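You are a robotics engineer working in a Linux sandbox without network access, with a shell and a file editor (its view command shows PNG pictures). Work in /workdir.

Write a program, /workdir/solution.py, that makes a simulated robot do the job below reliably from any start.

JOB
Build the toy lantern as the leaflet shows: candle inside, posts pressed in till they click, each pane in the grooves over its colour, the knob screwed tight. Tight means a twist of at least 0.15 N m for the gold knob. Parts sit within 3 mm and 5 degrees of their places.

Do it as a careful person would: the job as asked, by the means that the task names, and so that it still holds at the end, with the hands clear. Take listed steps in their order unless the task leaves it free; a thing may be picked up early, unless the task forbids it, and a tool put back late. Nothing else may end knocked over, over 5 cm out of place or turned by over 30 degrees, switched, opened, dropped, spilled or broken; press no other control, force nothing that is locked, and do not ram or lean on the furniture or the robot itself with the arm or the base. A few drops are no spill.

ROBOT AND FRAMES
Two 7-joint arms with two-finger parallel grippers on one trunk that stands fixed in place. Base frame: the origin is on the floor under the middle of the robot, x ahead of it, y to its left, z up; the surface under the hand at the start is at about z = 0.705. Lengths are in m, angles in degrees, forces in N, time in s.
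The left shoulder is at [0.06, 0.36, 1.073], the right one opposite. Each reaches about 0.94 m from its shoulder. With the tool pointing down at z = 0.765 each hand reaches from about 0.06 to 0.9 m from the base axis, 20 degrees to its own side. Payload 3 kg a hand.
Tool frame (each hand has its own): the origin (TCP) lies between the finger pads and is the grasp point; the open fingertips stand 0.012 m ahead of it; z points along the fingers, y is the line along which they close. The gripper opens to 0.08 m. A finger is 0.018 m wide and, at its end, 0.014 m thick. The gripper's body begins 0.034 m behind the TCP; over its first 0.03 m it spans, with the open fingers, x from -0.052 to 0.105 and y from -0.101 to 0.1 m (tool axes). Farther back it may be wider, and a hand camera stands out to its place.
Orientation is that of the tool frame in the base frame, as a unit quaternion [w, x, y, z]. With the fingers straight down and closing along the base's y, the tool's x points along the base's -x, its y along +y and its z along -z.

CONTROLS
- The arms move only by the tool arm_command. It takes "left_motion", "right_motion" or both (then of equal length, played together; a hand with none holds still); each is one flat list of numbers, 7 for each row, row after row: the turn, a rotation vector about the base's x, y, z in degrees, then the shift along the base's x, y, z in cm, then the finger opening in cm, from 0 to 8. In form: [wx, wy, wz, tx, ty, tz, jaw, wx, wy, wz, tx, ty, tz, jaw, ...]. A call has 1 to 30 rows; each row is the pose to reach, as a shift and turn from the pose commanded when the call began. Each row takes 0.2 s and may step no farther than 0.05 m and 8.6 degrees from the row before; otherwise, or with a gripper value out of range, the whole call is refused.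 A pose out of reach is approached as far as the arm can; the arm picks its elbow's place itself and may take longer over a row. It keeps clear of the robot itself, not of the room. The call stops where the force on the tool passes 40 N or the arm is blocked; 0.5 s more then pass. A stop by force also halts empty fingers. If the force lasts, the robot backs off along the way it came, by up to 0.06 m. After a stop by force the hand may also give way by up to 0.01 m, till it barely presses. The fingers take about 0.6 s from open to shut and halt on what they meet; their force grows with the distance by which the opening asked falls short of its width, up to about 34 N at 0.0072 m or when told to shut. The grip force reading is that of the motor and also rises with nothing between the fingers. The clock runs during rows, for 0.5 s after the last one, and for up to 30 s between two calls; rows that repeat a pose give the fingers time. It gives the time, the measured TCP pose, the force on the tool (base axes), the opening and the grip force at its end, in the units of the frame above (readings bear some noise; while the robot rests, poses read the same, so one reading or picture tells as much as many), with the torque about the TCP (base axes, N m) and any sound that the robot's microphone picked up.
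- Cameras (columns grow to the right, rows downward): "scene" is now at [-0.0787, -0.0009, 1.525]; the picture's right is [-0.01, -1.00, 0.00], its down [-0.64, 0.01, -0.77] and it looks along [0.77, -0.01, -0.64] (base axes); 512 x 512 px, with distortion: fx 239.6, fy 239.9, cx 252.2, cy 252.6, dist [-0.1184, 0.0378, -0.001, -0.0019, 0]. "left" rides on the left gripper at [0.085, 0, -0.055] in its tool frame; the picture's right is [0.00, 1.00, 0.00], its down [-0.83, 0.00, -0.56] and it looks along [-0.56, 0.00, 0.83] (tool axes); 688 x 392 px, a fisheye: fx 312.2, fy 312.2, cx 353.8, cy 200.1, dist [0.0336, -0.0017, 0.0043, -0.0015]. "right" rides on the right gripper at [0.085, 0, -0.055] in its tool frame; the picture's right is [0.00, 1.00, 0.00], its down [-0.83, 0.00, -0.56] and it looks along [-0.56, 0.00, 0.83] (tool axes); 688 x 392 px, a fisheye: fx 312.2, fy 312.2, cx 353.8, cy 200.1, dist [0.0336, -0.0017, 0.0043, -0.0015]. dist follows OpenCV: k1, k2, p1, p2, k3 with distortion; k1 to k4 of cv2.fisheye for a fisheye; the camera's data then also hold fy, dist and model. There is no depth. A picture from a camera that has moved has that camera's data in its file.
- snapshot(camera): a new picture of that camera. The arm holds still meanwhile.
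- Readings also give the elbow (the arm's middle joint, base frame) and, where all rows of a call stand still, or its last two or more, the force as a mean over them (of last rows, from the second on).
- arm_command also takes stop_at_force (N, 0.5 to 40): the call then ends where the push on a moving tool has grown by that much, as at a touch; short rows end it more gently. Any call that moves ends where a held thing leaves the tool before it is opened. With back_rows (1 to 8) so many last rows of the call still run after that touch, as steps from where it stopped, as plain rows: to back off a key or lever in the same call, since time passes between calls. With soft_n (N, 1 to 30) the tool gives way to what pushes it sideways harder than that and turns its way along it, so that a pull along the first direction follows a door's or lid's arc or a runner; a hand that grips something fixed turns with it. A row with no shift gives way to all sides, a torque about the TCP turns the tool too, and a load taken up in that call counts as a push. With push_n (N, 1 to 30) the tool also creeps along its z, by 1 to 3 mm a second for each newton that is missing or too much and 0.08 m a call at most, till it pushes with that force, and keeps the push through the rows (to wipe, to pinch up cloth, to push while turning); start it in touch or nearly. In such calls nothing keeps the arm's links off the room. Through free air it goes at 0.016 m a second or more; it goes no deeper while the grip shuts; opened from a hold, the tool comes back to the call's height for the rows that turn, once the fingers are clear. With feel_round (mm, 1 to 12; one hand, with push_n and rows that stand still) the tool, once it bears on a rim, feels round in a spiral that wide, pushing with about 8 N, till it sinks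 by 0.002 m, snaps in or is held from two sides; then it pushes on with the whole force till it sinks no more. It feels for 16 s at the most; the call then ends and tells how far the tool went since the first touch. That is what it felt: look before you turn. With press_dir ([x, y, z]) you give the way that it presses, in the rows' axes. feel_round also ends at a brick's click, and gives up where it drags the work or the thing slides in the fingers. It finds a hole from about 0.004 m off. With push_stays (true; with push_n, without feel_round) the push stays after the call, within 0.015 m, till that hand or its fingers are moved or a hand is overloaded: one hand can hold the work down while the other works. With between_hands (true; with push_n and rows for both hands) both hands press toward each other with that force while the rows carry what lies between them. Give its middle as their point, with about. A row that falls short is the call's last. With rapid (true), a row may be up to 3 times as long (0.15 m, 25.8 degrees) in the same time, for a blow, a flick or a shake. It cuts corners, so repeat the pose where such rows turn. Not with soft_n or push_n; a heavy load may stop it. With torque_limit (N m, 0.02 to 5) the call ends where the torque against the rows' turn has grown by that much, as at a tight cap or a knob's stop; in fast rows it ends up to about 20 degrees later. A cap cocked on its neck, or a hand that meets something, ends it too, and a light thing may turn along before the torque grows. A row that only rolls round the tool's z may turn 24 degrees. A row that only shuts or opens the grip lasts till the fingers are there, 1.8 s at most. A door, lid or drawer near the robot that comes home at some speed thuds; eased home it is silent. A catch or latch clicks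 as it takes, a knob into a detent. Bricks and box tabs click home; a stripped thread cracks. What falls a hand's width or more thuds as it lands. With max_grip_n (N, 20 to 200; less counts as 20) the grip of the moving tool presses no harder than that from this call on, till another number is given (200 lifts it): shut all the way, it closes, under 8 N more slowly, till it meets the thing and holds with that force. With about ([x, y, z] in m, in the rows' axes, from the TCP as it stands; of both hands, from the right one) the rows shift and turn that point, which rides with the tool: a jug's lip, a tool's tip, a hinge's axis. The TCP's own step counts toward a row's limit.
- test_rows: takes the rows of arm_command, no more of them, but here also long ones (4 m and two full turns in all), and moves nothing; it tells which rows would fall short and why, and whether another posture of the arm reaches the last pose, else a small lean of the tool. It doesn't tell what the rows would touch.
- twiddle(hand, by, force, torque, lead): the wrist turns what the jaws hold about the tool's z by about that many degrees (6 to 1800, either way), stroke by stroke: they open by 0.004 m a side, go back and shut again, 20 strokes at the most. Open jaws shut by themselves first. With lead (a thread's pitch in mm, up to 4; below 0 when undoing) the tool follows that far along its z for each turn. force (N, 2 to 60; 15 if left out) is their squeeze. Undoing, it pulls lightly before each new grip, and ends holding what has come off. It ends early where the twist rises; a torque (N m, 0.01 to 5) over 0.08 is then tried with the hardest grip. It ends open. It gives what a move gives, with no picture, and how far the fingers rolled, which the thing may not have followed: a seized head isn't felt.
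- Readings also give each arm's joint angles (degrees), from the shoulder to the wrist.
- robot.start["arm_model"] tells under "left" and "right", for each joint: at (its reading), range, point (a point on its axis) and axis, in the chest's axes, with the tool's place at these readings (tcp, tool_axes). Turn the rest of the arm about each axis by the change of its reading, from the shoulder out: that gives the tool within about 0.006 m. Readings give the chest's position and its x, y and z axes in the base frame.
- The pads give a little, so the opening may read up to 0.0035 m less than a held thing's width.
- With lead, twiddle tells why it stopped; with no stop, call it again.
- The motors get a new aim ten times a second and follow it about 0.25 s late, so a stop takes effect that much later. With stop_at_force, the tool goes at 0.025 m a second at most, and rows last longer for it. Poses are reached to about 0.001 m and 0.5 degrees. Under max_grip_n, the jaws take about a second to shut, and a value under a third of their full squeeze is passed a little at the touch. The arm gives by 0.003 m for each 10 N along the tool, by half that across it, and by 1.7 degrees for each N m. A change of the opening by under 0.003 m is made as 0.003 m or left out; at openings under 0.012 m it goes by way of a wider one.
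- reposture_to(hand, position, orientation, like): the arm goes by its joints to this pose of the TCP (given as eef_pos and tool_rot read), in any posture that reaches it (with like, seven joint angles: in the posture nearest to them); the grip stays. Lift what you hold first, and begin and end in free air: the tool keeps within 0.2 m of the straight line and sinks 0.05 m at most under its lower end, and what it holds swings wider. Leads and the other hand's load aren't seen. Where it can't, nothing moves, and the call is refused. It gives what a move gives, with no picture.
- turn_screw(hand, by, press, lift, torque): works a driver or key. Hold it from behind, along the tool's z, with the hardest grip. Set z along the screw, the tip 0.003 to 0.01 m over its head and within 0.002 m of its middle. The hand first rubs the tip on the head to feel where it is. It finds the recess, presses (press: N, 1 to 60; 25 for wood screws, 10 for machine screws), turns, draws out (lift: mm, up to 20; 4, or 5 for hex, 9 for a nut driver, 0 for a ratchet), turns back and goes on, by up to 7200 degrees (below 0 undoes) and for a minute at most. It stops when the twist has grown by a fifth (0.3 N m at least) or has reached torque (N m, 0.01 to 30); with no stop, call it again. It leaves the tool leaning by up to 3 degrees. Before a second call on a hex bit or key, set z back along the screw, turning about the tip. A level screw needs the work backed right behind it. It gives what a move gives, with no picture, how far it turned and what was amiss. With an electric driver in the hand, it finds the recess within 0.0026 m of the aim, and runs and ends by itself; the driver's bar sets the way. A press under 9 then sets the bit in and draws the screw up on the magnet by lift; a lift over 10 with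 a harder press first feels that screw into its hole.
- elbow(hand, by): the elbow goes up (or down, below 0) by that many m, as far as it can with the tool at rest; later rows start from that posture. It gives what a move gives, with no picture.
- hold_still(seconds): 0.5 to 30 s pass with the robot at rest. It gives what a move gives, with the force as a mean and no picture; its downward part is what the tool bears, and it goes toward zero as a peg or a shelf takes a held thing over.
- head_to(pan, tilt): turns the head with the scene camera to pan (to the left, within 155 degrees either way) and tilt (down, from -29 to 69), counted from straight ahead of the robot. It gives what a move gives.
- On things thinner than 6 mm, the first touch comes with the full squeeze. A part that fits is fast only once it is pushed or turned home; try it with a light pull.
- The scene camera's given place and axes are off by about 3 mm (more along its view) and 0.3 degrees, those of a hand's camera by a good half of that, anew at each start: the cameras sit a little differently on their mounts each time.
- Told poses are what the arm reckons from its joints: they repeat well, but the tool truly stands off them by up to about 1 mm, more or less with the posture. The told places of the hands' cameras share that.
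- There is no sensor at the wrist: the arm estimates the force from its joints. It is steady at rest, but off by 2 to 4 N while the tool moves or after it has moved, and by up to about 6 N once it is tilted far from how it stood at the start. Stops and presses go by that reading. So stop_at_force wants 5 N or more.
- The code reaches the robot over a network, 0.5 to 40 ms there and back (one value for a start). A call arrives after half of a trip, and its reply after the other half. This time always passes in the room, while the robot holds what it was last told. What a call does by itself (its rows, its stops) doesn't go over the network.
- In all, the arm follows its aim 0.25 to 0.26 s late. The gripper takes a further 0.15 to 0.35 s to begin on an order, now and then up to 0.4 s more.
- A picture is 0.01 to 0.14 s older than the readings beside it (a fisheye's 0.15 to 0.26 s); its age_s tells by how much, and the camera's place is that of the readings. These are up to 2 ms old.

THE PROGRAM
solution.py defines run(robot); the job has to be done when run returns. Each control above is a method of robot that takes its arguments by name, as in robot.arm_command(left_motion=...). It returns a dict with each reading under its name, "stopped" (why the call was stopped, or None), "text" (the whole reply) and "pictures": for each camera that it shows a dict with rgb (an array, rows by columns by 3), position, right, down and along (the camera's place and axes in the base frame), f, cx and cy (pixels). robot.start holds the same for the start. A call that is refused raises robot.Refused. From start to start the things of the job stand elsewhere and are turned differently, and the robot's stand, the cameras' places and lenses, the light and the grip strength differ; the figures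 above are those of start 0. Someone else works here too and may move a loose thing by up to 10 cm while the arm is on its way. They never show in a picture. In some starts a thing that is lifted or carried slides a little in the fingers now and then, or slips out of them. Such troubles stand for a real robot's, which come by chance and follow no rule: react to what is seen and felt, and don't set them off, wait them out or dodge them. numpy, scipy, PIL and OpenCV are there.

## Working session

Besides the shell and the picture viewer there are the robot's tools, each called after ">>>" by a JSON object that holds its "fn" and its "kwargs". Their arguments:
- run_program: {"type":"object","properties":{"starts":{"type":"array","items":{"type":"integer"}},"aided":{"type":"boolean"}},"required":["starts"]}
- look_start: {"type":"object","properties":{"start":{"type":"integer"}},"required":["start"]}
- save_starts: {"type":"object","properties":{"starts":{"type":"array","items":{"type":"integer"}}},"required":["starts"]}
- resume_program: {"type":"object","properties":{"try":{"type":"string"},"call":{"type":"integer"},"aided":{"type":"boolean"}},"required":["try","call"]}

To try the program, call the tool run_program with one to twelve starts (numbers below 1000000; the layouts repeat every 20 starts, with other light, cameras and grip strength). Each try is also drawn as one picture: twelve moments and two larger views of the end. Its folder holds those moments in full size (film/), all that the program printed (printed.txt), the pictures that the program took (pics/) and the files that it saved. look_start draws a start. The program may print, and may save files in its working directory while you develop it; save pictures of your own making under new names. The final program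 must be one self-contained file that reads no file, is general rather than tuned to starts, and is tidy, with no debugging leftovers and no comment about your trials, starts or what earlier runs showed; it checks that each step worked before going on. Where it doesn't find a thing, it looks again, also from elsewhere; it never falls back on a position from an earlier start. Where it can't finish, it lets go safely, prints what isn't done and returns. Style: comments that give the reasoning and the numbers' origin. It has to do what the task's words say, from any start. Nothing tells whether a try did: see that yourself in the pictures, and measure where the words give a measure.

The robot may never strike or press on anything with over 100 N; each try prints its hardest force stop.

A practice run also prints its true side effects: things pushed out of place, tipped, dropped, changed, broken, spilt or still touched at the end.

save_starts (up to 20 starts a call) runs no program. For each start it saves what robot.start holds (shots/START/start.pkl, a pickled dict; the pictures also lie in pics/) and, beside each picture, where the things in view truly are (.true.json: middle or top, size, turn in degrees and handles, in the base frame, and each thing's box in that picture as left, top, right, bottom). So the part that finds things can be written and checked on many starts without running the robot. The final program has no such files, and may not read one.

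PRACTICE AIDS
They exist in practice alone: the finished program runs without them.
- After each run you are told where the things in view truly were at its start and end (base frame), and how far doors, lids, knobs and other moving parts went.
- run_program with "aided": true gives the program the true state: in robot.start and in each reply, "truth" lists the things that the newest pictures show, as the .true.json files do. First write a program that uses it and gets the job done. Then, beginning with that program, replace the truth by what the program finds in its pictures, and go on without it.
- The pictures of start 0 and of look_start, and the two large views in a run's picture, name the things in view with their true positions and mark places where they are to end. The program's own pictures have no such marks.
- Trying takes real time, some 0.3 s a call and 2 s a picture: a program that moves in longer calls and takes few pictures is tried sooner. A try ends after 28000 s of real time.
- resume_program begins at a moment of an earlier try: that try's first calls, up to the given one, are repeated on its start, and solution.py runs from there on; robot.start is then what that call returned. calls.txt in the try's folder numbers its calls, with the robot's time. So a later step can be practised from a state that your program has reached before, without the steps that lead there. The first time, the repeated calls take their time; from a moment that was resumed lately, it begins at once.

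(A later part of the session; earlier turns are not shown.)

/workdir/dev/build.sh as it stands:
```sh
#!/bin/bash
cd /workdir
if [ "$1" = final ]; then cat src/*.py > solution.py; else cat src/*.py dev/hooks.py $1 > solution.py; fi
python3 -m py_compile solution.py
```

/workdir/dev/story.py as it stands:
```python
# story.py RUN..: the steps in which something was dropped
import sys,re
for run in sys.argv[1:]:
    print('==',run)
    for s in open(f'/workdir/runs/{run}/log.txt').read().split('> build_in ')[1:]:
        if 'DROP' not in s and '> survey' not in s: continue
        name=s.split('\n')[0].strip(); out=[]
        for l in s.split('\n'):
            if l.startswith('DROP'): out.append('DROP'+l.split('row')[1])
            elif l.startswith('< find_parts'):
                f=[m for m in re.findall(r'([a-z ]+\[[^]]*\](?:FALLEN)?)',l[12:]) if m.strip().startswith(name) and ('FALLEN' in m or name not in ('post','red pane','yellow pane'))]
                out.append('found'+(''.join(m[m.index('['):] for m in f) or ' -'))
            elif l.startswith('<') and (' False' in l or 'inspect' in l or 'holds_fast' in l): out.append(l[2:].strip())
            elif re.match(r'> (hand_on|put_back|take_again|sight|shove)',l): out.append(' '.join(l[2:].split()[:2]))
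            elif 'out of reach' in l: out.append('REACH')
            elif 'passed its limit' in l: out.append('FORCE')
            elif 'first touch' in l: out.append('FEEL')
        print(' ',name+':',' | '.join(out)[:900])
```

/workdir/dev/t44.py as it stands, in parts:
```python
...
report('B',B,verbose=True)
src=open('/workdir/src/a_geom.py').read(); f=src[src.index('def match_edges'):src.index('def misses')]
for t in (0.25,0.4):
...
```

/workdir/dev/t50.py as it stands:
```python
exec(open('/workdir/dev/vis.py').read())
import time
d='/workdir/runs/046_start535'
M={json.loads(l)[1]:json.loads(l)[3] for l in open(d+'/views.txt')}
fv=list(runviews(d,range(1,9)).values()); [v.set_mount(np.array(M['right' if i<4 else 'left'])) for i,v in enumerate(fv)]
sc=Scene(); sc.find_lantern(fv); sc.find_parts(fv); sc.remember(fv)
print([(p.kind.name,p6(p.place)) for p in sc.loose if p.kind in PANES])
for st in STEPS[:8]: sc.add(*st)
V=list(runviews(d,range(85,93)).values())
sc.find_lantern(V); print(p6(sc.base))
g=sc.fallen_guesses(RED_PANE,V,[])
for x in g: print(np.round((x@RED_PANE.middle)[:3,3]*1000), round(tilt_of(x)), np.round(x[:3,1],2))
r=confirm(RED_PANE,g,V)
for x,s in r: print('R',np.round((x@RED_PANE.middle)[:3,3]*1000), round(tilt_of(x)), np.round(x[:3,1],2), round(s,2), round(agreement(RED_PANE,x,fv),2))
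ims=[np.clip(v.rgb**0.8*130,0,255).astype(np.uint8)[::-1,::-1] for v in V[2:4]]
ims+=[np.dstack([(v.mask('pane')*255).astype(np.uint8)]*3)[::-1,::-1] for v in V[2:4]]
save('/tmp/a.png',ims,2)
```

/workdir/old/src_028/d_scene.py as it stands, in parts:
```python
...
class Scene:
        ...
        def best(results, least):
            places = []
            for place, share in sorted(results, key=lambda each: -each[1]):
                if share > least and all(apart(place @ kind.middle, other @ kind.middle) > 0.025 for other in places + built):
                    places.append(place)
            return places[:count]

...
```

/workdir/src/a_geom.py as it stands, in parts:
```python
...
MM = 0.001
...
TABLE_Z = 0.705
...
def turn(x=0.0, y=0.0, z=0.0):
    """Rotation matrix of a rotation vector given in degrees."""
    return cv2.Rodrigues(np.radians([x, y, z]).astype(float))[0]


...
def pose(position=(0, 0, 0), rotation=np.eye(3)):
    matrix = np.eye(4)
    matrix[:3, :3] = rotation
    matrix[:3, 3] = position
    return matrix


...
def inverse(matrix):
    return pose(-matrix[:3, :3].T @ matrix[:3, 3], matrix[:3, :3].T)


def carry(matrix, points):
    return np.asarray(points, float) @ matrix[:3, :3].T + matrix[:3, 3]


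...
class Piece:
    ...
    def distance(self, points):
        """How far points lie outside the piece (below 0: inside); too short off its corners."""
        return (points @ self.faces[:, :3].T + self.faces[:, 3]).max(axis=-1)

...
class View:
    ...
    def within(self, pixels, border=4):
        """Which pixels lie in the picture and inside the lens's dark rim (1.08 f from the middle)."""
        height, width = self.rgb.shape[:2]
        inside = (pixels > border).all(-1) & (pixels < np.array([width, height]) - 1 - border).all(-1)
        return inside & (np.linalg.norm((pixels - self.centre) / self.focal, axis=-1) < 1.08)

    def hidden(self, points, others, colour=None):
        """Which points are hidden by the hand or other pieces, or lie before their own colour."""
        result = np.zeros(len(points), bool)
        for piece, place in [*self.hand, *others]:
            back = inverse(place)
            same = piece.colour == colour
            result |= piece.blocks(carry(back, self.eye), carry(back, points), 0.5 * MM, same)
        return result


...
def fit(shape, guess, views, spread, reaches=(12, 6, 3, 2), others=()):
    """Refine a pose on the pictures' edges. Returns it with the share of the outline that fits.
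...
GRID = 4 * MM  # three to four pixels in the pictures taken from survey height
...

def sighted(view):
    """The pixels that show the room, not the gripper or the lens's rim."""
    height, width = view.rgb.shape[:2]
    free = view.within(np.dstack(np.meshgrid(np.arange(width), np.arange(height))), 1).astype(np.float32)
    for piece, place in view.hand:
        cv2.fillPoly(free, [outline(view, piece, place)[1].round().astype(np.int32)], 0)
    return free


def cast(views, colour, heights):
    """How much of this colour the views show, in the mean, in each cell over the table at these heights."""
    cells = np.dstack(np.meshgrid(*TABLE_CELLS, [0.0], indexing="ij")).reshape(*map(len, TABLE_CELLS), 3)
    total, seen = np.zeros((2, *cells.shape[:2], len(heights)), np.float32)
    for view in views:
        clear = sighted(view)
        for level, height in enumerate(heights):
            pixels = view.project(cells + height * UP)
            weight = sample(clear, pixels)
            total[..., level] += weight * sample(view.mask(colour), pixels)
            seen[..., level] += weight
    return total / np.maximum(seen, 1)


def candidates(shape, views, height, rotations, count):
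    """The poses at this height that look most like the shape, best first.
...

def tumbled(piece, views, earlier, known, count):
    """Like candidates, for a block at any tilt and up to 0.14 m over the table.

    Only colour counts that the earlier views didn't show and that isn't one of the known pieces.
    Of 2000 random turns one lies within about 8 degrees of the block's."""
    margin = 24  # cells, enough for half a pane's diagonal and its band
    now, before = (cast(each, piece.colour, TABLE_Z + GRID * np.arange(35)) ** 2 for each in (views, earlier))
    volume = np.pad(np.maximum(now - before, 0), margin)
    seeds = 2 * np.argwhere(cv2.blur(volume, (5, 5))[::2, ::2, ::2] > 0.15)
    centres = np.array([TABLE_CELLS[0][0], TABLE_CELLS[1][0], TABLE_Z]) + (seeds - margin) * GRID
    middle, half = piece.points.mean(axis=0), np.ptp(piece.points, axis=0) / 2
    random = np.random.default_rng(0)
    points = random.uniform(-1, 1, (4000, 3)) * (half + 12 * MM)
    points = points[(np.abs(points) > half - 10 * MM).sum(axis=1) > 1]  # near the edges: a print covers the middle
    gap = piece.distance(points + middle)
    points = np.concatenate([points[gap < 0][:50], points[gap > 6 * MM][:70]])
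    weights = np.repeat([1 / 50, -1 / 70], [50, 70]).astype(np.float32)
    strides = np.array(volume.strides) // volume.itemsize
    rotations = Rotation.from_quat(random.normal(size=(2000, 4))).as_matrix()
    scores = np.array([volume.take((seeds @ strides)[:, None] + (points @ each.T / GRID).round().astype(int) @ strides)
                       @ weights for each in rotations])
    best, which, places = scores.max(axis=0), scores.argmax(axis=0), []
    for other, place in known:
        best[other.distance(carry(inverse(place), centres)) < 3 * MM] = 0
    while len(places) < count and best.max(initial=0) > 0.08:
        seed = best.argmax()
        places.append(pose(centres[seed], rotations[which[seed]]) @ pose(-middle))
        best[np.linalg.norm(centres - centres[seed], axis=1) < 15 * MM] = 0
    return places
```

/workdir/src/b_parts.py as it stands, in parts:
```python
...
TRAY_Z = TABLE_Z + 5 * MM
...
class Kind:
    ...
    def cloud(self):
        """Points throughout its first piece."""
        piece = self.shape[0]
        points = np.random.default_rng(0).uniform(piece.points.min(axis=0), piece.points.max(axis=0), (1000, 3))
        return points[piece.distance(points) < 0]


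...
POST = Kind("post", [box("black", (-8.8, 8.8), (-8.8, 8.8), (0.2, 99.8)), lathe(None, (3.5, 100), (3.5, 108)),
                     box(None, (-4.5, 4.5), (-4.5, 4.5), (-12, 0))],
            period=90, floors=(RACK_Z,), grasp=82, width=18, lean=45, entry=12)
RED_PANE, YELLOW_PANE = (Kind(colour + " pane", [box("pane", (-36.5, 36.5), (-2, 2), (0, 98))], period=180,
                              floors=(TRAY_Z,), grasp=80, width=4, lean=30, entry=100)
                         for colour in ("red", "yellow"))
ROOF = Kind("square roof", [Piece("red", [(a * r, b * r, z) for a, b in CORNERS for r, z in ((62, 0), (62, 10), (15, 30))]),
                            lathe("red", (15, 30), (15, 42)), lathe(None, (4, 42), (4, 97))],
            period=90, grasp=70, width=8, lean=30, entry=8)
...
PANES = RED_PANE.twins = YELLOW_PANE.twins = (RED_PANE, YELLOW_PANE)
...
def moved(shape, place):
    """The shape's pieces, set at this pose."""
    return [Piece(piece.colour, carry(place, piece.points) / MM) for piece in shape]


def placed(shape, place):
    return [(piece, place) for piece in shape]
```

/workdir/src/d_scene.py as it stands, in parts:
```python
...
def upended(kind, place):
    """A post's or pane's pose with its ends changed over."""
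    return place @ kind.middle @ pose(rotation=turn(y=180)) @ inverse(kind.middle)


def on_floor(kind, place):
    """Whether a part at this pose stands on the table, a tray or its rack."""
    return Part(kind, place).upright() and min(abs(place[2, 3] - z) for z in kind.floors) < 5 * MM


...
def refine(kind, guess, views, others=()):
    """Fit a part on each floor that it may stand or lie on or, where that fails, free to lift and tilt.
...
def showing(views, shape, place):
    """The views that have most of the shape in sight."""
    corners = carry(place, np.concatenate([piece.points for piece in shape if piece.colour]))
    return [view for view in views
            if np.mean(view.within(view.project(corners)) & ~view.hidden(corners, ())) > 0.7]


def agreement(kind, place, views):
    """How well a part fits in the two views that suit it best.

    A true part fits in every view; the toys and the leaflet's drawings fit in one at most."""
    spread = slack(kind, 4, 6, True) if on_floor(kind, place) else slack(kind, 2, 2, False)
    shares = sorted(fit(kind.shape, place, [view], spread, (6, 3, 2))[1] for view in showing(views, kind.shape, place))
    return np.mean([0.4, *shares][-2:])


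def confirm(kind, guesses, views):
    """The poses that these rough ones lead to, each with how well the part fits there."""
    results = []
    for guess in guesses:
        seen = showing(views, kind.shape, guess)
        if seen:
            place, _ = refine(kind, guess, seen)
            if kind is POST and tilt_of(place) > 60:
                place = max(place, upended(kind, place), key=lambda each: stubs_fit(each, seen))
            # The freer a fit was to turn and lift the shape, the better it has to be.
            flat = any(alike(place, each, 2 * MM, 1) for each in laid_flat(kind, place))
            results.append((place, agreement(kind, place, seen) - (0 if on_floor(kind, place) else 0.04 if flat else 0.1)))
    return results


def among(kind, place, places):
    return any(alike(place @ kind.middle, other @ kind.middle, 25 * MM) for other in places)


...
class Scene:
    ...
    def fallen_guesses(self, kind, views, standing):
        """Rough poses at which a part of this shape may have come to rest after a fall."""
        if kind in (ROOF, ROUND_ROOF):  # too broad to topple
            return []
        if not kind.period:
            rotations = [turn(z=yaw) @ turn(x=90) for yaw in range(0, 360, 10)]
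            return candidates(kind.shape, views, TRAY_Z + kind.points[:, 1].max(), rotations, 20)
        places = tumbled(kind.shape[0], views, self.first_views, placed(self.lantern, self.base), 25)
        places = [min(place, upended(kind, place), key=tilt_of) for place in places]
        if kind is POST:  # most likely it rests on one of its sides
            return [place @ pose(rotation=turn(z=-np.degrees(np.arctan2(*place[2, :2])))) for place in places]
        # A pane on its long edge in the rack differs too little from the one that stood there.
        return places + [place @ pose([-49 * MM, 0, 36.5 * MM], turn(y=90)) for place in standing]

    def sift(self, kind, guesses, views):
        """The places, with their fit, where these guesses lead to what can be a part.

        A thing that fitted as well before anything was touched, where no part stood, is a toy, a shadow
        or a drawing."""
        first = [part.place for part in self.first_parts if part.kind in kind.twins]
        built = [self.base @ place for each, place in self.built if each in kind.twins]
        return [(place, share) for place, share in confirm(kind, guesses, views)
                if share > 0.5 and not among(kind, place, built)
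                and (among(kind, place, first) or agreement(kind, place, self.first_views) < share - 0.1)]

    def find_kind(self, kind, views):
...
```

```bash
cd /workdir && python3 - <<'EOF'
s=open('src/a_geom.py').read()
s=s.replace('''            same = piece.colour == colour
''','''            same = piece.colour == colour or (colour == "pane" and piece.colour == "red")
''')
s=s.replace('''def sighted(view):
    """The pixels that show the room, not the gripper or the lens's rim."""
    height, width = view.rgb.shape[:2]
    free = view.within(np.dstack(np.meshgrid(np.arange(width), np.arange(height))), 1).astype(np.float32)
    for piece, place in view.hand:
''','''def sighted(view, known):
    """The pixels that show neither the lens's rim nor the gripper nor one of the known pieces."""
    height, width = view.rgb.shape[:2]
    free = view.within(np.dstack(np.meshgrid(np.arange(width), np.arange(height))), 1).astype(np.float32)
    for piece, place in [*view.hand, *known]:
''')
s=s.replace('''def cast(views, colour, heights):''','''def cast(views, colour, heights, known=()):''')
s=s.replace("clear = sighted(view)","clear = sighted(view, known)")
s=s.replace('''def tumbled(piece, views, earlier, known, count):
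    """Like candidates, for a block at any tilt and up to 0.14 m over the table.

    Only colour counts that the earlier views didn't show and that isn't one of the known pieces.
    Of 2000 random turns one lies within about 8 degrees of the block's."""
    margin = 24  # cells, enough for half a pane's diagonal and its band
    now, before = (cast(each, piece.colour, TABLE_Z + GRID * np.arange(35)) ** 2 for each in (views, earlier))
''','''def tumbled(piece, now, before, count):
    """Like candidates, for a block at any tilt and up to 0.14 m over the table.

    now and before are views, each with the pieces known in them. Only other colour counts, and only where
    it is new. Of 2000 random turns one lies within about 8 degrees of the block's."""
    margin = 24  # cells, enough for half a pane's diagonal and its band
    now, before = (cast(views, piece.colour, TABLE_Z + GRID * np.arange(35), known) ** 2 for views, known in (now, before))
''')
s=s.replace('''    for other, place in known:
        best[other.distance(carry(inverse(place), centres)) < 3 * MM] = 0
''','')
open('src/a_geom.py','w').write(s)

s=open('src/d_scene.py').read()
s=s.replace('''def agreement(kind, place, views):''','''def agreement(kind, place, views, others):''')
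s=s.replace('''    shares = sorted(fit(kind.shape, place, [view], spread, (6, 3, 2))[1] for view in showing(views, kind.shape, place))
''','''    shares = sorted(fit(kind.shape, place, [view], spread, (6, 3, 2), others)[1]
                    for view in showing(views, kind.shape, place))
''')
s=s.replace("def confirm(kind, guesses, views):","def confirm(kind, guesses, views, others):")
s=s.replace("place, _ = refine(kind, guess, seen)","place, _ = refine(kind, guess, seen, others)")
s=s.replace('''            results.append((place, agreement(kind, place, seen) - (0 if on_floor(kind, place) else 0.04 if flat else 0.1)))
''','''            doubt = 0 if on_floor(kind, place) else 0.04 if flat else 0.1
            results.append((place, agreement(kind, place, seen, others) - doubt))
''')
s=s.replace('''        places = tumbled(kind.shape[0], views, self.first_views, placed(self.lantern, self.base), 25)
''','''        known = placed(self.lantern, self.base) + [(kind.shape[0], place) for place in standing]
        stood = [(kind.shape[0], part.place) for part in self.first_parts if part.kind in kind.twins]
        places = tumbled(kind.shape[0], (views, known), (self.first_views, stood), 25)
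''')
s=s.replace('''        return [(place, share) for place, share in confirm(kind, guesses, views)
                if share > 0.5 and not among(kind, place, built)
                and (among(kind, place, first) or agreement(kind, place, self.first_views) < share - 0.1)]
''','''        # A fallen pane may lie against the square roof, with no edge to be seen between them.
        roof = [(ROOF.shape[0], part.place) for part in self.loose if part.kind is ROOF and kind in PANES]
        return [(place, share) for place, share in confirm(kind, guesses, views, roof)
                if share > 0.5 and not among(kind, place, built) and not self.overlaps(kind, place)
                and (among(kind, place, first) or agreement(kind, place, self.first_views, roof) < share - 0.1)]
''')
s=s.replace('''    def sift(self''','''    def overlaps(self, kind, place):
        """Whether a part at this pose would reach into the lantern."""
        points = carry(inverse(self.base) @ place, kind.cloud())
        return np.mean(np.min([piece.distance(points) for piece in self.lantern], axis=0) < 0) > 0.08

    def sift(self''')
open('src/d_scene.py','w').write(s)
s=open('dev/t50.py').read()
s=s.replace("r=confirm(RED_PANE,g,V)","roof=[(ROOF.shape[0],p.place) for p in sc.loose if p.kind is ROOF]; r=confirm(RED_PANE,g,V,roof)").replace("x,fv)","x,fv,roof)")
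open('dev/t50.py','w').write(s)
EOF
python3 dev/t50.py; cat /tmp/r1a.txt /tmp/r1b.txt
```

```text
[('red pane', array([ 581.01, -310.83,  710.33,    0.  ,    1.18,   89.99])), ('yellow pane', array([ 520.85, -310.84,  710.04,   -0.01,    1.68,   90.73])), ('yellow pane', array([ 401.38, -310.43,  710.01,   -0.01,    1.4 ,   90.88])), ('red pane', array([ 462.05, -310.78,  710.28,   -0.  ,    0.81,   90.25]))]
[ 505.2  -111.53  728.93    0.      0.    -34.71]
[ 448. -364.  753.] 61 [ 0.91 -0.28 -0.29]
[ 472. -356.  753.] 10 [-0.99 -0.08 -0.1 ]
[ 424. -356.  753.] 33 [-0.64  0.63 -0.45]
[ 448. -364.  785.] 34 [ 0.7  -0.55 -0.46]
[ 448. -388.  785.] 6 [ 0.03 -1.   -0.07]
[ 448. -388.  753.] 6 [ 0.03 -1.   -0.07]
[ 456. -356.  737.] 34 [-0.14  0.82 -0.55]
[ 424. -364.  793.] 3 [ 0.93 -0.36 -0.03]
[ 440. -356.  769.] 80 [-0.75  0.62  0.22]
[ 440. -364.  801.] 54 [0.56 0.3  0.77]
[ 456. -356.  721.] 75 [-0.29  0.54 -0.79]
[ 448. -340.  737.] 34 [-0.67  0.56 -0.49]
[ 424. -364.  769.] 19 [-0.92  0.35 -0.2 ]
[ 472. -356.  721.] 75 [-0.1   0.33 -0.94]
[ 432. -372.  753.] 18 [ 0.86 -0.46  0.21]
[ 440. -340.  761.] 45 [-0.73  0.64 -0.24]
[ 448. -388.  769.] 6 [ 0.03 -1.   -0.07]
[ 440. -380.  801.] 12 [-0.09 -0.98  0.2 ]
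[ 456. -348.  761.] 90 [ 0.92 -0.34 -0.19]
[ 464. -372.  745.] 74 [ 0.95  0.2  -0.23]
[ 432. -340.  785.] 61 [-0.5   0.86  0.08]
[ 464. -340.  737.] 72 [-0.49  0.56 -0.67]
[ 440. -348.  809.] 65 [-0.46 -0.39 -0.8 ]
[ 448. -348.  793.] 52 [-0.32  0.79  0.52]
[ 456. -364.  769.] 35 [ 0.69 -0.55 -0.47]
R [ 458. -374.  712.] 90 [0. 0. 1.] 0.26 0.0
R [ 472. -356.  753.] 10 [-0.99 -0.08 -0.1 ] -0.0 0.36
R [ 421. -361.  759.] 29 [-0.85  0.45 -0.28] 0.22 0.07
R [ 443. -370.  784.] 45 [ 0.74  0.11 -0.67] 0.35 0.16
R [ 448. -388.  785.] 6 [ 0.03 -1.   -0.07] -0.1 0.0
R [ 448. -388.  753.] 6 [ 0.03 -1.   -0.07] -0.1 0.0
R [ 456. -356.  737.] 34 [-0.14  0.82 -0.55] 0.16 0.0
R [ 422. -364.  795.] 6 [ 0.9  -0.43 -0.07] 0.14 0.0
R [ 437. -369.  761.] 95 [-0.81  0.48  0.35] 0.12 0.03
R [ 447. -377.  807.] 59 [ 0.54 -0.24  0.81] 0.36 0.15
R [ 461. -360.  730.] 78 [-0.18  0.32 -0.93] 0.47 0.0
R [ 448. -340.  737.] 34 [-0.67  0.56 -0.49] -0.0 0.05
R [ 424. -367.  772.] 25 [-0.94  0.09 -0.33] 0.39 0.0
R [ 470. -365.  722.] 70 [-0.02  0.35 -0.94] 0.6 0.0
R [ 432. -372.  753.] 18 [ 0.86 -0.46  0.21] -0.1 0.0
R [ 447. -326.  787.] 38 [-0.72  0.69 -0.  ] 0.34 0.0
R [ 443. -388.  774.] 6 [-0.18 -0.98  0.03] -0.01 0.0
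R [ 443. -376.  805.] 30 [-0.05 -0.87  0.5 ] 0.3 0.0
R [ 465. -353.  712.] 90 [0. 0. 1.] 0.15 0.0
R [ 470. -366.  722.] 70 [ 0.02  0.34 -0.94] 0.59 0.0
R [ 445. -329.  796.] 39 [-0.51  0.85  0.15] 0.25 0.06
R [ 464. -346.  712.] 90 [0. 0. 1.] 0.1 0.0
R [ 447. -361.  712.] 90 [0. 0. 1.] 0.29 0.23
R [ 455. -342.  779.] 31 [-0.05  0.9   0.43] 0.22 0.0
R [ 445. -369.  787.] 34 [ 0.8  -0.23 -0.56] 0.27 0.0
039_start519 v82-89 built 12 14s MISSED gold knob [0.729, -0.066, 0.926] tilt 0
044_start521 v48-56 built 3 39s MISSED lantern post [0.705, 0.198, 0.772] tilt 34 | MISSED lantern post [0.704, 0.159, 0.775] tilt 11
044_start521 v62-70 built 3 42s MISSED red picture pane [0.732, -0.36, 0.759] tilt 2
044_start524 v91-99 built 12 24s POOR knob [ 741. -292.  722.] err 4 tilt 0/121
044_start524 v101-109 built 12 28s POOR knob [ 742. -292.  717.] err 3 tilt 0/121
```

```bash
cd /workdir && python3 - <<'EOF'
s=open('src/d_scene.py').read()
old=s[s.index("        if not kind.period:\n            rotations = [turn(z=yaw) @ turn(x=90)"):s.index("    def overlaps")]
new='''        rotations = [turn(z=yaw) @ turn(x=90) for yaw in range(0, 180 if kind.period else 360, 10)]
        height = TRAY_Z + max(kind.points[:, 1].max(), 10 * MM)  # a pane may as well lie on its rack
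        flat = [place @ inverse(kind.middle)
                for place in candidates(moved(kind.shape, inverse(kind.middle)), views, height, rotations, 20)]
        if not kind.period:
            return flat
        known = placed(self.lantern, self.base) + [(kind.shape[0], place) for place in standing]
        stood = [(kind.shape[0], part.place) for part in self.first_parts if part.kind in kind.twins]
        places = tumbled(kind.shape[0], (views, known), (self.first_views, stood), 25)
        places = [min(place, upended(kind, place), key=tilt_of) for place in places]
        if kind is POST:  # most likely it rests on one of its sides
            return flat + [place @ pose(rotation=turn(z=-np.degrees(np.arctan2(*place[2, :2])))) for place in places]
        # A pane on its long edge in the rack differs too little from the one that stood there.
        return flat + places + [place @ pose([-49 * MM, 0, 36.5 * MM], turn(y=90)) for place in standing]

'''
s=s.replace(old,new)
open('src/d_scene.py','w').write(s)
EOF
python3 dev/t50.py | grep -A22 "^R" | head -22; cat /tmp/r1a.txt
```

```text
R [ 722. -617.  732.] 88 [ 0.09 -0.05  1.  ] 0.57 0.66
R [ 571. -431.  712.] 90 [0. 0. 1.] 0.26 0.29
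R [ 679. -617.  731.] 92 [-0.12 -0.05  0.99] 0.55 0.67
R [ 460. -464.  720.] 90 [0. 0. 1.] -0.1 0.0
R [ 420. -476.  720.] 90 [-0.  0.  1.] -0.1 0.0
R [ 459. -353.  725.] 90 [ 0.01 -0.37  0.93] 0.72 0.1
R [ 411. -437.  707.] 91 [ 0.11 -0.02  0.99] -0.1 0.79
R [739. -11. 722.] 92 [0.05 0.06 1.  ] 0.54 0.62
R [ 465. -399.  712.] 90 [0. 0. 1.] 0.19 0.04
R [ 722. -343.  707.] 90 [0. 0. 1.] 0.12 0.16
R [495. -99. 725.] 83 [-0.01 -0.15  0.99] 0.34 0.52
R [ 744. -442.  707.] 90 [0. 0. 1.] -0.04 0.0
R [788. 229. 712.] 90 [0. 0. 1.] 0.13 0.16
R [ 470. -121.  745.] 95 [0.74 0.15 0.65] 0.19 0.29
R [545. -93. 707.] 90 [0. 0. 1.] 0.11 0.16
R [793. 190. 707.] 90 [0. 0. 1.] 0.1 0.15
R [796.  85. 743.] 89 [ 0.52 -0.09  0.85] 0.24 0.34
R [ 469. -221.  712.] 90 [0. 0. 1.] 0.03 0.0
R [371. 164. 712.] 90 [0. 0. 1.] 0.08 0.11
R [370. 165. 712.] 90 [0. 0. 1.] 0.09 0.11
R [ 458. -374.  712.] 90 [0. 0. 1.] 0.26 0.0
R [ 472. -356.  753.] 10 [-0.99 -0.08 -0.1 ] -0.0 0.36
```

```bash
cd /workdir && cat dev/resume.py; cut -d' ' -f1,2 runs/046_start535/states.txt | grep build_in | tr '\n' ' '; cat /tmp/r1a.txt /tmp/r1b.txt; python3 dev/story.py 046_start537 | cut -c1-250 | head -60
```

```text
# usage: resume.py run call  -> builds solution.py that goes on from the state saved at that call (build_in states)
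import sys,subprocess
run,call=sys.argv[1:3]
L=[l.split() for l in open(f'/workdir/runs/{run}/states.txt')]
print([(l[0],l[1]) for l in L if l[1]=='build_in'])
l=[l for l in L if l[0]==call][0]
extra=open(sys.argv[3]).read() if len(sys.argv)>3 else ''
open('/workdir/dev/r.py','w').write(f"\nJob.begin = lambda self: _restore(self, {l[2]!r})\n_STATE = {l[2]!r}\n"+extra)
subprocess.run(['/workdir/dev/build.sh','dev/r.py'])
46 build_in 73 build_in 100 build_in 127 build_in 151 build_in 176 build_in 206 build_in 235 build_in 377 build_in 039_start519 v82-89 built 12 14s MISSED gold knob [0.729, -0.066, 0.926] tilt 0
044_start521 v48-56 built 3 39s MISSED lantern post [0.705, 0.198, 0.772] tilt 34 | MISSED lantern post [0.704, 0.159, 0.775] tilt 11
044_start521 v62-70 built 3 42s MISSED red picture pane [0.732, -0.36, 0.759] tilt 2
044_start524 v91-99 built 12 24s POOR knob [ 741. -292.  722.] err 4 tilt 0/121
044_start524 v101-109 built 12 28s POOR knob [ 742. -292.  717.] err 3 tilt 0/121
== 046_start537
  red pane: sight right | FEEL | enter False | holds_fast False | FEEL | press_home False | holds_fast False | put_back right | sight right | sight right | inspect -0.3
  bead: sight left | found - | sight left | inspect 0.2
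  knob: sight left | FORCE | found - | sight left | FEEL | inspect 0.2
```

```bash
cd /workdir && n=$(grep -n "^< enter False" runs/046_start537/log.txt | head -1 | cut -d: -f1); sed -n "$((n-26)),$((n+50))p" runs/046_start537/log.txt | sed 's/ E 1.*//' | cut -c1-230; n=$(grep -n "drag_clear" runs/046_start537/log.txt | head -1 | cut -d: -f1); sed -n "$((n)),$((n+18))p" runs/046_start537/log.txt | sed 's/ E 1.*//' | cut -c1-260
```

```text
   fit sight [40] [630.9 -251.9 709.3 0.1 1.7 87.3] d [0.1 -0.0 -0.3 0.1 0.0 0.0] 0.98
    c178 t240 r [635.5 -253.2 881.9 -0.0 1.7 87.2] F -0.7 0.5 -0.3 Tz 0.04 w 22.4    G 0.1
    c179 t243 r [633.7 -251.5 834.8 -0.1 1.6 87.2] F -1.7 0.2 0.6 Tz 0.15 w 22.4    G 0.1
   refine red pane [40, 41] [630.5 -252.1 709.6 0.1 1.8 87.3] d [-0.1 0.3 -0.1 0.2 0.0 0.0] 0.94
   fit sight [41] [630.4 -252.2 709.5 0.1 1.8 87.4] d [-0.1 0.1 -0.1 0.0 0.0 0.1] 0.92
< sight True 
> grip right red pane
    c181 t244 r [635.4 -253.0 829.9 -0.1 1.6 87.2] F -2.5 1.5 0.7 Tz 0.12 w 22.4    G 0.0
    c182 t247 r [632.8 -252.0 789.5 -0.1 1.6 87.2] F 0.2 0.9 1.3 Tz 0.14 w 22.4    G 0.1
    c183 t248 r [632.9 -252.0 789.4 -0.1 1.5 87.2] F 0.4 0.9 1.3 Tz 0.15 w 4.0    G 30.1
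< grip True 
> lift right 
    c184 t249 r [632.6 -252.7 813.6 -0.1 1.6 87.2] F -1.0 1.6 -1.7 Tz -0.11 w 4.0   T[1, 0, 31] tilt 2 G 30.4
> aim right 
    c186 t252 r [638.0 -154.8 952.5 1.0 0.4 19.5] F -1.6 0.3 0.2 Tz -0.05 w 4.0   T[1, 0, 30] tilt 1 G 29.7
    c187 t256 r [643.2 -45.2 952.6 -0.0 0.2 -56.7] F -1.7 -0.4 -0.4 Tz 0.0 w 4.0   T[1, -1, 31] tilt 0 G 29.4
   fit see_grip [42] [642.6 -44.8 952.4 0.1 -0.1 -57.3] d [-0.0 0.2 0.1 0.1 0.0 -0.5] 0.56
   fit see_lantern [42] [606.5 -67.3 728.5 -0.0 0.1 -56.6] d [-1.6 -0.4 -0.5 -0.1 0.0 0.0] 0.82
    c190 t257 r [642.1 -45.2 939.7 0.1 0.1 -56.2] F -0.7 0.3 0.5 Tz 0.15 w 4.0   T[2, 0, 31] tilt 0 G 30.0
   fit see_grip [43] [641.8 -44.5 939.4 0.0 -0.0 -56.2] d [-0.0 0.1 0.0 0.0 0.0 0.0] 0.54
   fit see_lantern [43] [606.9 -67.2 728.5 -0.0 0.0 -56.7] d [0.1 0.4 -0.5 -0.1 -0.0 -0.0] 0.85
> enter right 
    c192 t259 r [642.4 -45.3 910.9 0.1 0.1 -56.2] F -0.9 0.1 -0.2 Tz 0.16 w 4.0   T[1, 0, 31] tilt 0 G 29.9
    c193 t261 r [641.7 -44.5 910.8 -0.1 0.6 -56.2] F -1.3 -0.7 -0.3 Tz 0.09 w 4.0   T[1, 0, 31] tilt 0 G 30.4
    c194 t262 r [642.0 -44.6 908.3 -0.0 0.7 -56.2] F -1.3 -0.2 0.4 Tz 0.01 w 4.0 row 4 (right hand): TOUCH  T[1, 0, 30] tilt 1 G 30.2
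    c195 t279 r [642.8 -42.4 906.8 0.2 0.3 -54.1] F -1.4 -1.3 7.1 Tz 0.01 w 4.0  ['the right tool went since the first touch: [-0.0001, 0.0018, -0.0017]'] T[3, 0, 30] tilt 3 G 29.5
< enter False 
> holds_fast right 
    c196 t280 r [642.0 -43.0 906.7 0.0 0.3 -54.9] F -1.1 -0.5 1.3 Tz 0.1 w 4.0   T[3, 0, 30] tilt 3 G 29.9
    c197 t281 r [643.2 -41.6 913.4 0.1 0.4 -54.4] F -0.9 1.3 -2.0 Tz -0.05 w 4.0   T[3, 0, 29] tilt 3 G 29.9
< holds_fast False 
> aim right 
    c199 t283 r [641.8 -44.6 952.0 0.2 0.0 -55.8] F -0.4 1.4 -0.4 Tz 0.04 w 4.0   T[3, 0, 30] tilt 3 G 30.4
   fit see_grip [44] [641.3 -44.2 951.8 0.0 -0.0 -55.9] d [0.0 -0.0 0.1 0.0 0.0 -0.0] 0.64
   fit see_lantern [44] [607.6 -63.1 728.4 -0.0 0.1 -52.6] d [-3.0 2.9 -0.6 -0.1 -0.0 4.1] 0.83
    c202 t284 r [641.9 -38.4 939.4 0.1 0.1 -52.2] F -0.9 0.6 1.2 Tz 0.14 w 4.0   T[3, 0, 30] tilt 3 G 30.1
   fit see_grip [45] [641.2 -37.8 939.1 0.1 -0.1 -52.2] d [-0.1 0.0 0.0 0.1 0.0 0.0] 0.52
   fit see_lantern [45] [607.8 -62.9 728.3 -0.0 0.1 -52.5] d [-0.1 0.3 -0.7 -0.1 0.0 0.0] 0.85
> enter right 
    c204 t287 r [642.5 -38.9 913.1 -0.3 0.5 -51.8] F -0.9 -0.9 5.6 Tz 0.08 w 4.0   T[3, 0, 30] tilt 3 G 29.7
    c205 t288 r [640.9 -36.9 907.9 -0.3 0.2 -52.1] F -0.8 -0.1 1.7 Tz 0.09 w 4.0   T[3, 0, 30] tilt 2 G 30.1
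    c206 t290 r [641.6 -37.0 906.8 -0.0 0.5 -52.0] F -1.0 0.8 1.0 Tz 0.11 w 4.0 row 5 (right hand): TOUCH  T[2, 0, 30] tilt 3 G 30.3
    c207 t307 r [641.0 -38.0 904.1 0.3 0.4 -51.7] F 0.7 -0.3 8.4 Tz -0.14 w 4.0  ['the right tool went since the first touch: [-0.0006, -0.001, -0.0025]'] T[5, 0, 29] tilt 6 G 30.5
< enter True 
> press_home right 
    c208 t308 r [640.0 -37.5 899.1 0.7 0.3 -52.2] F 0.0 0.4 -0.1 Tz 0.09 w 4.0 row 3 (right hand): TOUCH  T[8, 0, 28] tilt 13 G 29.8
    c209 t310 r [641.1 -38.3 896.8 0.7 0.3 -52.2] F 0.8 -0.7 9.6 Tz 0.11 w 4.0   T[9, 0, 28] tilt 14 G 30.2
< press_home False 
> holds_fast right 
    c210 t311 r [640.0 -37.5 897.4 0.2 0.2 -52.2] F 1.6 1.0 0.3 Tz 0.0 w 4.0   T[8, 0, 27] tilt 14 G 30.1
    c211 t312 r [640.7 -37.6 903.0 0.2 0.7 -52.2] F -1.3 1.3 -1.2 Tz -0.06 w 4.0   T[8, 0, 27] tilt 14 G 30.2
< holds_fast False 
> put_back right
    c213 t316 r [636.3 -168.5 951.9 0.4 1.1 33.3] F -1.3 1.1 0.9 Tz 0.01 w 4.0   T[9, 0, 28] tilt 14 G 30.7
    c214 t319 r [632.9 -252.3 840.4 0.2 1.5 87.6] F -1.5 1.1 -0.2 Tz -0.01 w 4.0   T[9, 0, 27] tilt 14 G 29.7
    c215 t322 r [633.4 -252.5 793.4 0.1 1.5 88.1] F -0.4 0.0 1.7 Tz 0.1 w 4.0 row 11 (right hand): TOUCH  T[9, 0, 27] tilt 14 G 29.7
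> let_go right
    c216 t323 r [633.4 -252.5 793.4 0.2 1.5 88.2] F -0.4 0.1 1.6 Tz 0.1 w 10.0    G 0.0
    c217 t324 r [633.5 -252.5 793.5 0.2 1.5 88.1] F -0.4 0.0 1.6 Tz 0.09 w 22.0    G 0.1
    c218 t326 r [632.9 -252.6 833.4 0.2 1.5 88.1] F -0.9 0.3 -1.7 Tz -0.04 w 22.0    G 0.1
> fetch red pane 
> sight right red pane
    c220 t328 r [636.1 -253.8 883.3 0.8 1.7 52.5] F -1.5 1.1 -0.7 Tz 0.02 w 22.0    G 0.1
   refine red pane [46] [638.5 -264.3 713.7 9.4 -4.3 90.9] d [-11.8 -8.4 4.3 -5.6 -9.7 4.0] 0.74
   fit sight [46] [638.5 -264.3 713.6 9.5 -4.3 91.0] d [0.0 -0.0 -0.1 -0.0 -0.1 0.0] 0.74
    c223 t330 r [629.2 -277.3 883.2 9.8 -4.3 91.0] F -1.6 0.6 -0.2 Tz 0.13 w 22.0    G 0.0
    c224 t333 r [628.3 -278.0 842.9 9.2 -4.2 90.9] F 0.2 0.0 1.7 Tz 0.01 w 22.0    G 0.0
   refine red pane [46, 47] [629.6 -274.9 709.5 0.2 1.6 87.6] d [-10.9 9.3 -1.8 6.0 9.2 -2.7] 0.94
   fit sight [47] [629.5 -274.7 709.4 0.2 1.7 87.6] d [0.1 0.1 -0.1 0.0 0.0 0.0] 0.91
    c227 t334 r [633.7 -276.4 843.2 0.0 1.8 87.5] F -0.7 0.3 0.7 Tz -0.04 w 22.0    G 0.0
    c228 t336 r [633.4 -273.8 834.1 -0.0 1.7 87.6] F -0.7 -0.8 1.7 Tz 0.13 w 22.0    G 0.1
   refine red pane [47, 48] [629.5 -274.8 709.6 0.2 1.7 87.6] d [0.1 0.1 0.1 0.1 0.0 0.0] 0.96
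   fit sight [48] [629.4 -274.8 709.3 0.2 1.7 87.6] d [0.0 0.1 -0.2 0.0 0.0 0.0] 0.98
< sight True 
> sight right red pane
    c231 t338 r [633.6 -277.3 883.5 0.9 1.2 52.7] F 0.2 -0.2 -0.1 Tz -0.03 w 22.0    G 0.0
   refine red pane [49] [629.8 -274.8 709.7 0.1 1.4 87.6] d [0.0 -0.3 0.1 -0.3 0.0 -0.0] 0.95
> drag_clear bead 
> sight left bead
    c385 t565 r [461.3 -420.2 1020.0 0.3 15.1 0.5] F -1.5 0.2 0.6 Tz 0.16 w 26.0    G 0.0
    c387 t568 l [429.4 114.5 970.9 -0.1 0.1 -65.1] F -0.5 -1.2 0.6 Tz 0.08 w 0.0    G 23.3
   refine bead [79] [431.0 115.2 710.0 0.0 0.0 0.0] d [0.7 0.1 0.1 0.0 0.0 0.0] 0.97
   fit sight [79] [430.9 115.2 710.0 0.0 0.0 0.0] d [-0.0 0.0 0.0 0.0 0.0 0.0] 0.97
    c390 t569 l [430.8 114.9 971.0 0.1 -0.0 -29.7] F -2.1 -1.8 -0.1 Tz 0.15 w 0.0    G 23.1
    c391 t573 l [431.3 114.7 892.2 0.1 -0.0 -29.9] F 0.8 -0.7 -0.6 Tz 0.29 w 0.0    G 23.6
    c392 t577 l [430.8 115.7 812.5 0.1 0.1 -29.9] F -0.5 -0.1 -0.4 Tz 0.19 w 0.0    G 23.4
    c393 t580 l [431.0 114.9 752.5 -0.4 -0.0 -30.0] F 0.1 -0.6 -0.1 Tz 0.28 w 0.0    G 23.7
   refine bead [79, 80] [431.0 115.0 709.9 0.0 0.0 0.0] d [0.1 -0.2 -0.1 0.0 0.0 0.0] 0.88
   fit sight [80] [431.1 114.9 709.8 0.0 0.0 0.0] d [0.1 -0.1 -0.1 0.0 0.0 0.0] 0.82
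< sight True 
    c395 t590 l [430.7 114.6 738.6 0.1 0.1 -30.0] F -1.4 -0.6 2.1 Tz 0.2 w 0.0 row 9 (left hand): TOUCH   G 23.1
    c396 t591 l [430.8 114.4 738.5 0.1 -0.0 -30.0] F -2.6 0.7 7.3 Tz 0.2 w 0.0    G 23.6
    c397 t592 l [433.2 124.4 738.6 -0.0 -0.1 -30.1] F -0.8 -1.8 4.9 Tz 0.08 w 0.0    G 23.3
    c398 t594 l [436.7 133.9 738.4 -0.0 -0.1 -30.1] F -0.8 -2.2 9.6 Tz 0.11 w 0.0    G 23.2
    c399 t595 l [439.1 144.6 738.3 -0.0 -0.1 -30.1] F 0.1 -1.7 6.7 Tz 0.21 w 0.0    G 24.0
    c400 t596 l [441.8 155.0 738.7 0.0 0.0 -30.1] F -0.8 -2.8 7.2 Tz 0.03 w 0.0    G 23.7
```

```bash
cd /workdir && cat dev/t46.py; n=$(grep -n "drag_clear knob" runs/046_start537/log.txt | head -1 | cut -d: -f1); sed -n "$((n+8)),$((n+22))p" runs/046_start537/log.txt | sed 's/ E 1.*//' | cut -c1-300; cat /tmp/r1a.txt
```

```text
# post entries: estimated tip error (tool x, y) at the touch vs outcome
exec(open('/workdir/dev/vis.py').read())
import re,base64
rows=[]
for d in sorted(glob.glob('/workdir/runs/0[2-9]*')):
    if int(d.split('/')[-1][:3])<int((sys.argv+['28'])[1]) or not os.path.exists(d+'/states.txt'): continue
    log=open(d+'/log.txt').read()
    S=[l.split() for l in open(d+'/states.txt') if l.split()[1]=='enter']
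    parts=re.findall(r'> enter (\w+) \n(.*?)< enter (\w+)(.*?)(?=> let_go|> aim|> put_back|\Z)',log,re.S)
    if len(parts)!=len(S): print('skip',d[-12:],len(parts),len(S)); continue
    for (side,body,ok,after),s in zip(parts,S):
        st=pickle.loads(base64.b64decode(s[2])); h=st['hands'][side=='right']
        if not h['holds'] or h['holds'][0]!='post': continue
        L=[]
        for c,p,rest in re.findall(r' c(\d+) t\d+ \w \[(.*?)\](.*)',body):
            p=[float(x) for x in p.split()]; tool=pose(np.array(p[:3])/1000, turn(p[3],p[4],0)@turn(z=p[5])@DOWN)
            tip=carry(tool@h['grip'],[0,0,-0.012]); loc=carry(inverse(st['base']),tip)
            e=(loc-np.array([np.sign(loc[0])*.042,np.sign(loc[1])*.042,0]))*1000
            ew=st['base'][:3,:3]@e; y=unit(tool[:3,1]*[1,1,0]); x=np.cross(y,-UP)
            L.append((round(ew@x,1),round(ew@y,1),round(e[2],1),'F' if 'first touch' in rest else '', 'snap' in rest))
        feel=L[-1][3]=='F'
        at=L[-2] if feel else L[-1]
        F=[float(x) for x in re.findall(r'F \S+ \S+ (\S+) Tz',after.split('< press_home')[0])]
        rows.append((d[-12:],round(180-tilt_of(h['grip'])),L[-3 if feel else -2][:2] if len(L)>1+feel else None,at[:3],feel,L[-1][:3],ok,max(F+[0]),L[-1][4],'press_home True' in after))
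pickle.dump(rows,open('/tmp/postrows.pkl','wb'))
n=len(rows); print(n,'direct',sum(not r[4] for r in rows),'feel ok',sum(r[4] and r[6]=='True' and r[9] for r in rows),'fail',sum(not(r[6]=='True' and r[9]) for r in rows))
for r in rows:
    if not(r[6]=='True' and r[9]): print(*[str(x).replace('np.float64','') for x in r])
print('max push',sorted(round(r[7]) for r in rows)[-25:])
    c498 t742 l [431.7 308.5 814.9 -0.1 -0.1 -30.3] F 1.9 0.4 0.3 Tz 0.24 w 0.0    G 23.7
    c499 t745 l [431.5 309.0 755.2 0.3 -0.2 -29.7] F -0.4 0.5 0.9 Tz 0.07 w 0.0    G 23.7
   refine knob [99, 100] [431.3 309.5 710.1 0.0 0.0 0.0] d [-0.6 0.7 5.1 0.0 0.0 0.0] 0.80
   fit sight [100] [431.5 309.4 710.2 0.0 0.0 0.0] d [0.1 -0.1 0.1 0.0 0.0 0.0] 0.77
< sight True 
    c501 t755 l [431.8 309.3 745.5 -0.1 0.3 -30.0] F 2.0 -0.7 0.4 Tz 0.21 w 0.0 row 8 (left hand): TOUCH   G 23.0
    c502 t756 l [431.8 309.3 745.4 0.0 0.0 -30.0] F 3.0 0.7 6.6 Tz 0.23 w 0.0    G 22.9
    c503 t757 l [440.5 311.3 745.5 -0.1 0.3 -30.1] F -4.1 -1.1 8.7 Tz 0.1 w 0.0    G 23.6
    c504 t758 l [451.1 314.0 745.6 -0.0 0.4 -30.1] F -4.8 1.4 7.7 Tz 0.05 w 0.0    G 23.7
    c505 t760 l [458.8 316.8 745.5 -0.1 0.3 -30.0] F -0.2 1.7 2.5 Tz -0.09 w 9.8 row 4 (left hand): the force on the tool passed its limit at 40 N (the readings are from after the stop)   G 0.6
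    c506 t761 l [457.9 316.7 755.2 -0.1 0.3 -30.0] F 0.4 0.2 1.2 Tz -0.22 w 0.0    G 0.1
> survey 
    c508 t764 l [460.4 420.1 1020.0 -0.0 14.9 0.2] F 0.0 -1.0 -0.5 Tz -0.07 w 0.0    G 0.1
    c510 t766 r [459.3 -119.8 1020.1 -0.4 15.1 0.2] F -0.8 0.3 -0.6 Tz 0.22 w 80.0    G 0.1
    c513 t769 r [661.0 -120.7 1019.9 0.0 14.9 -0.1] F -0.5 0.6 -0.1 Tz 0.19 w 80.0    G 0.1
```

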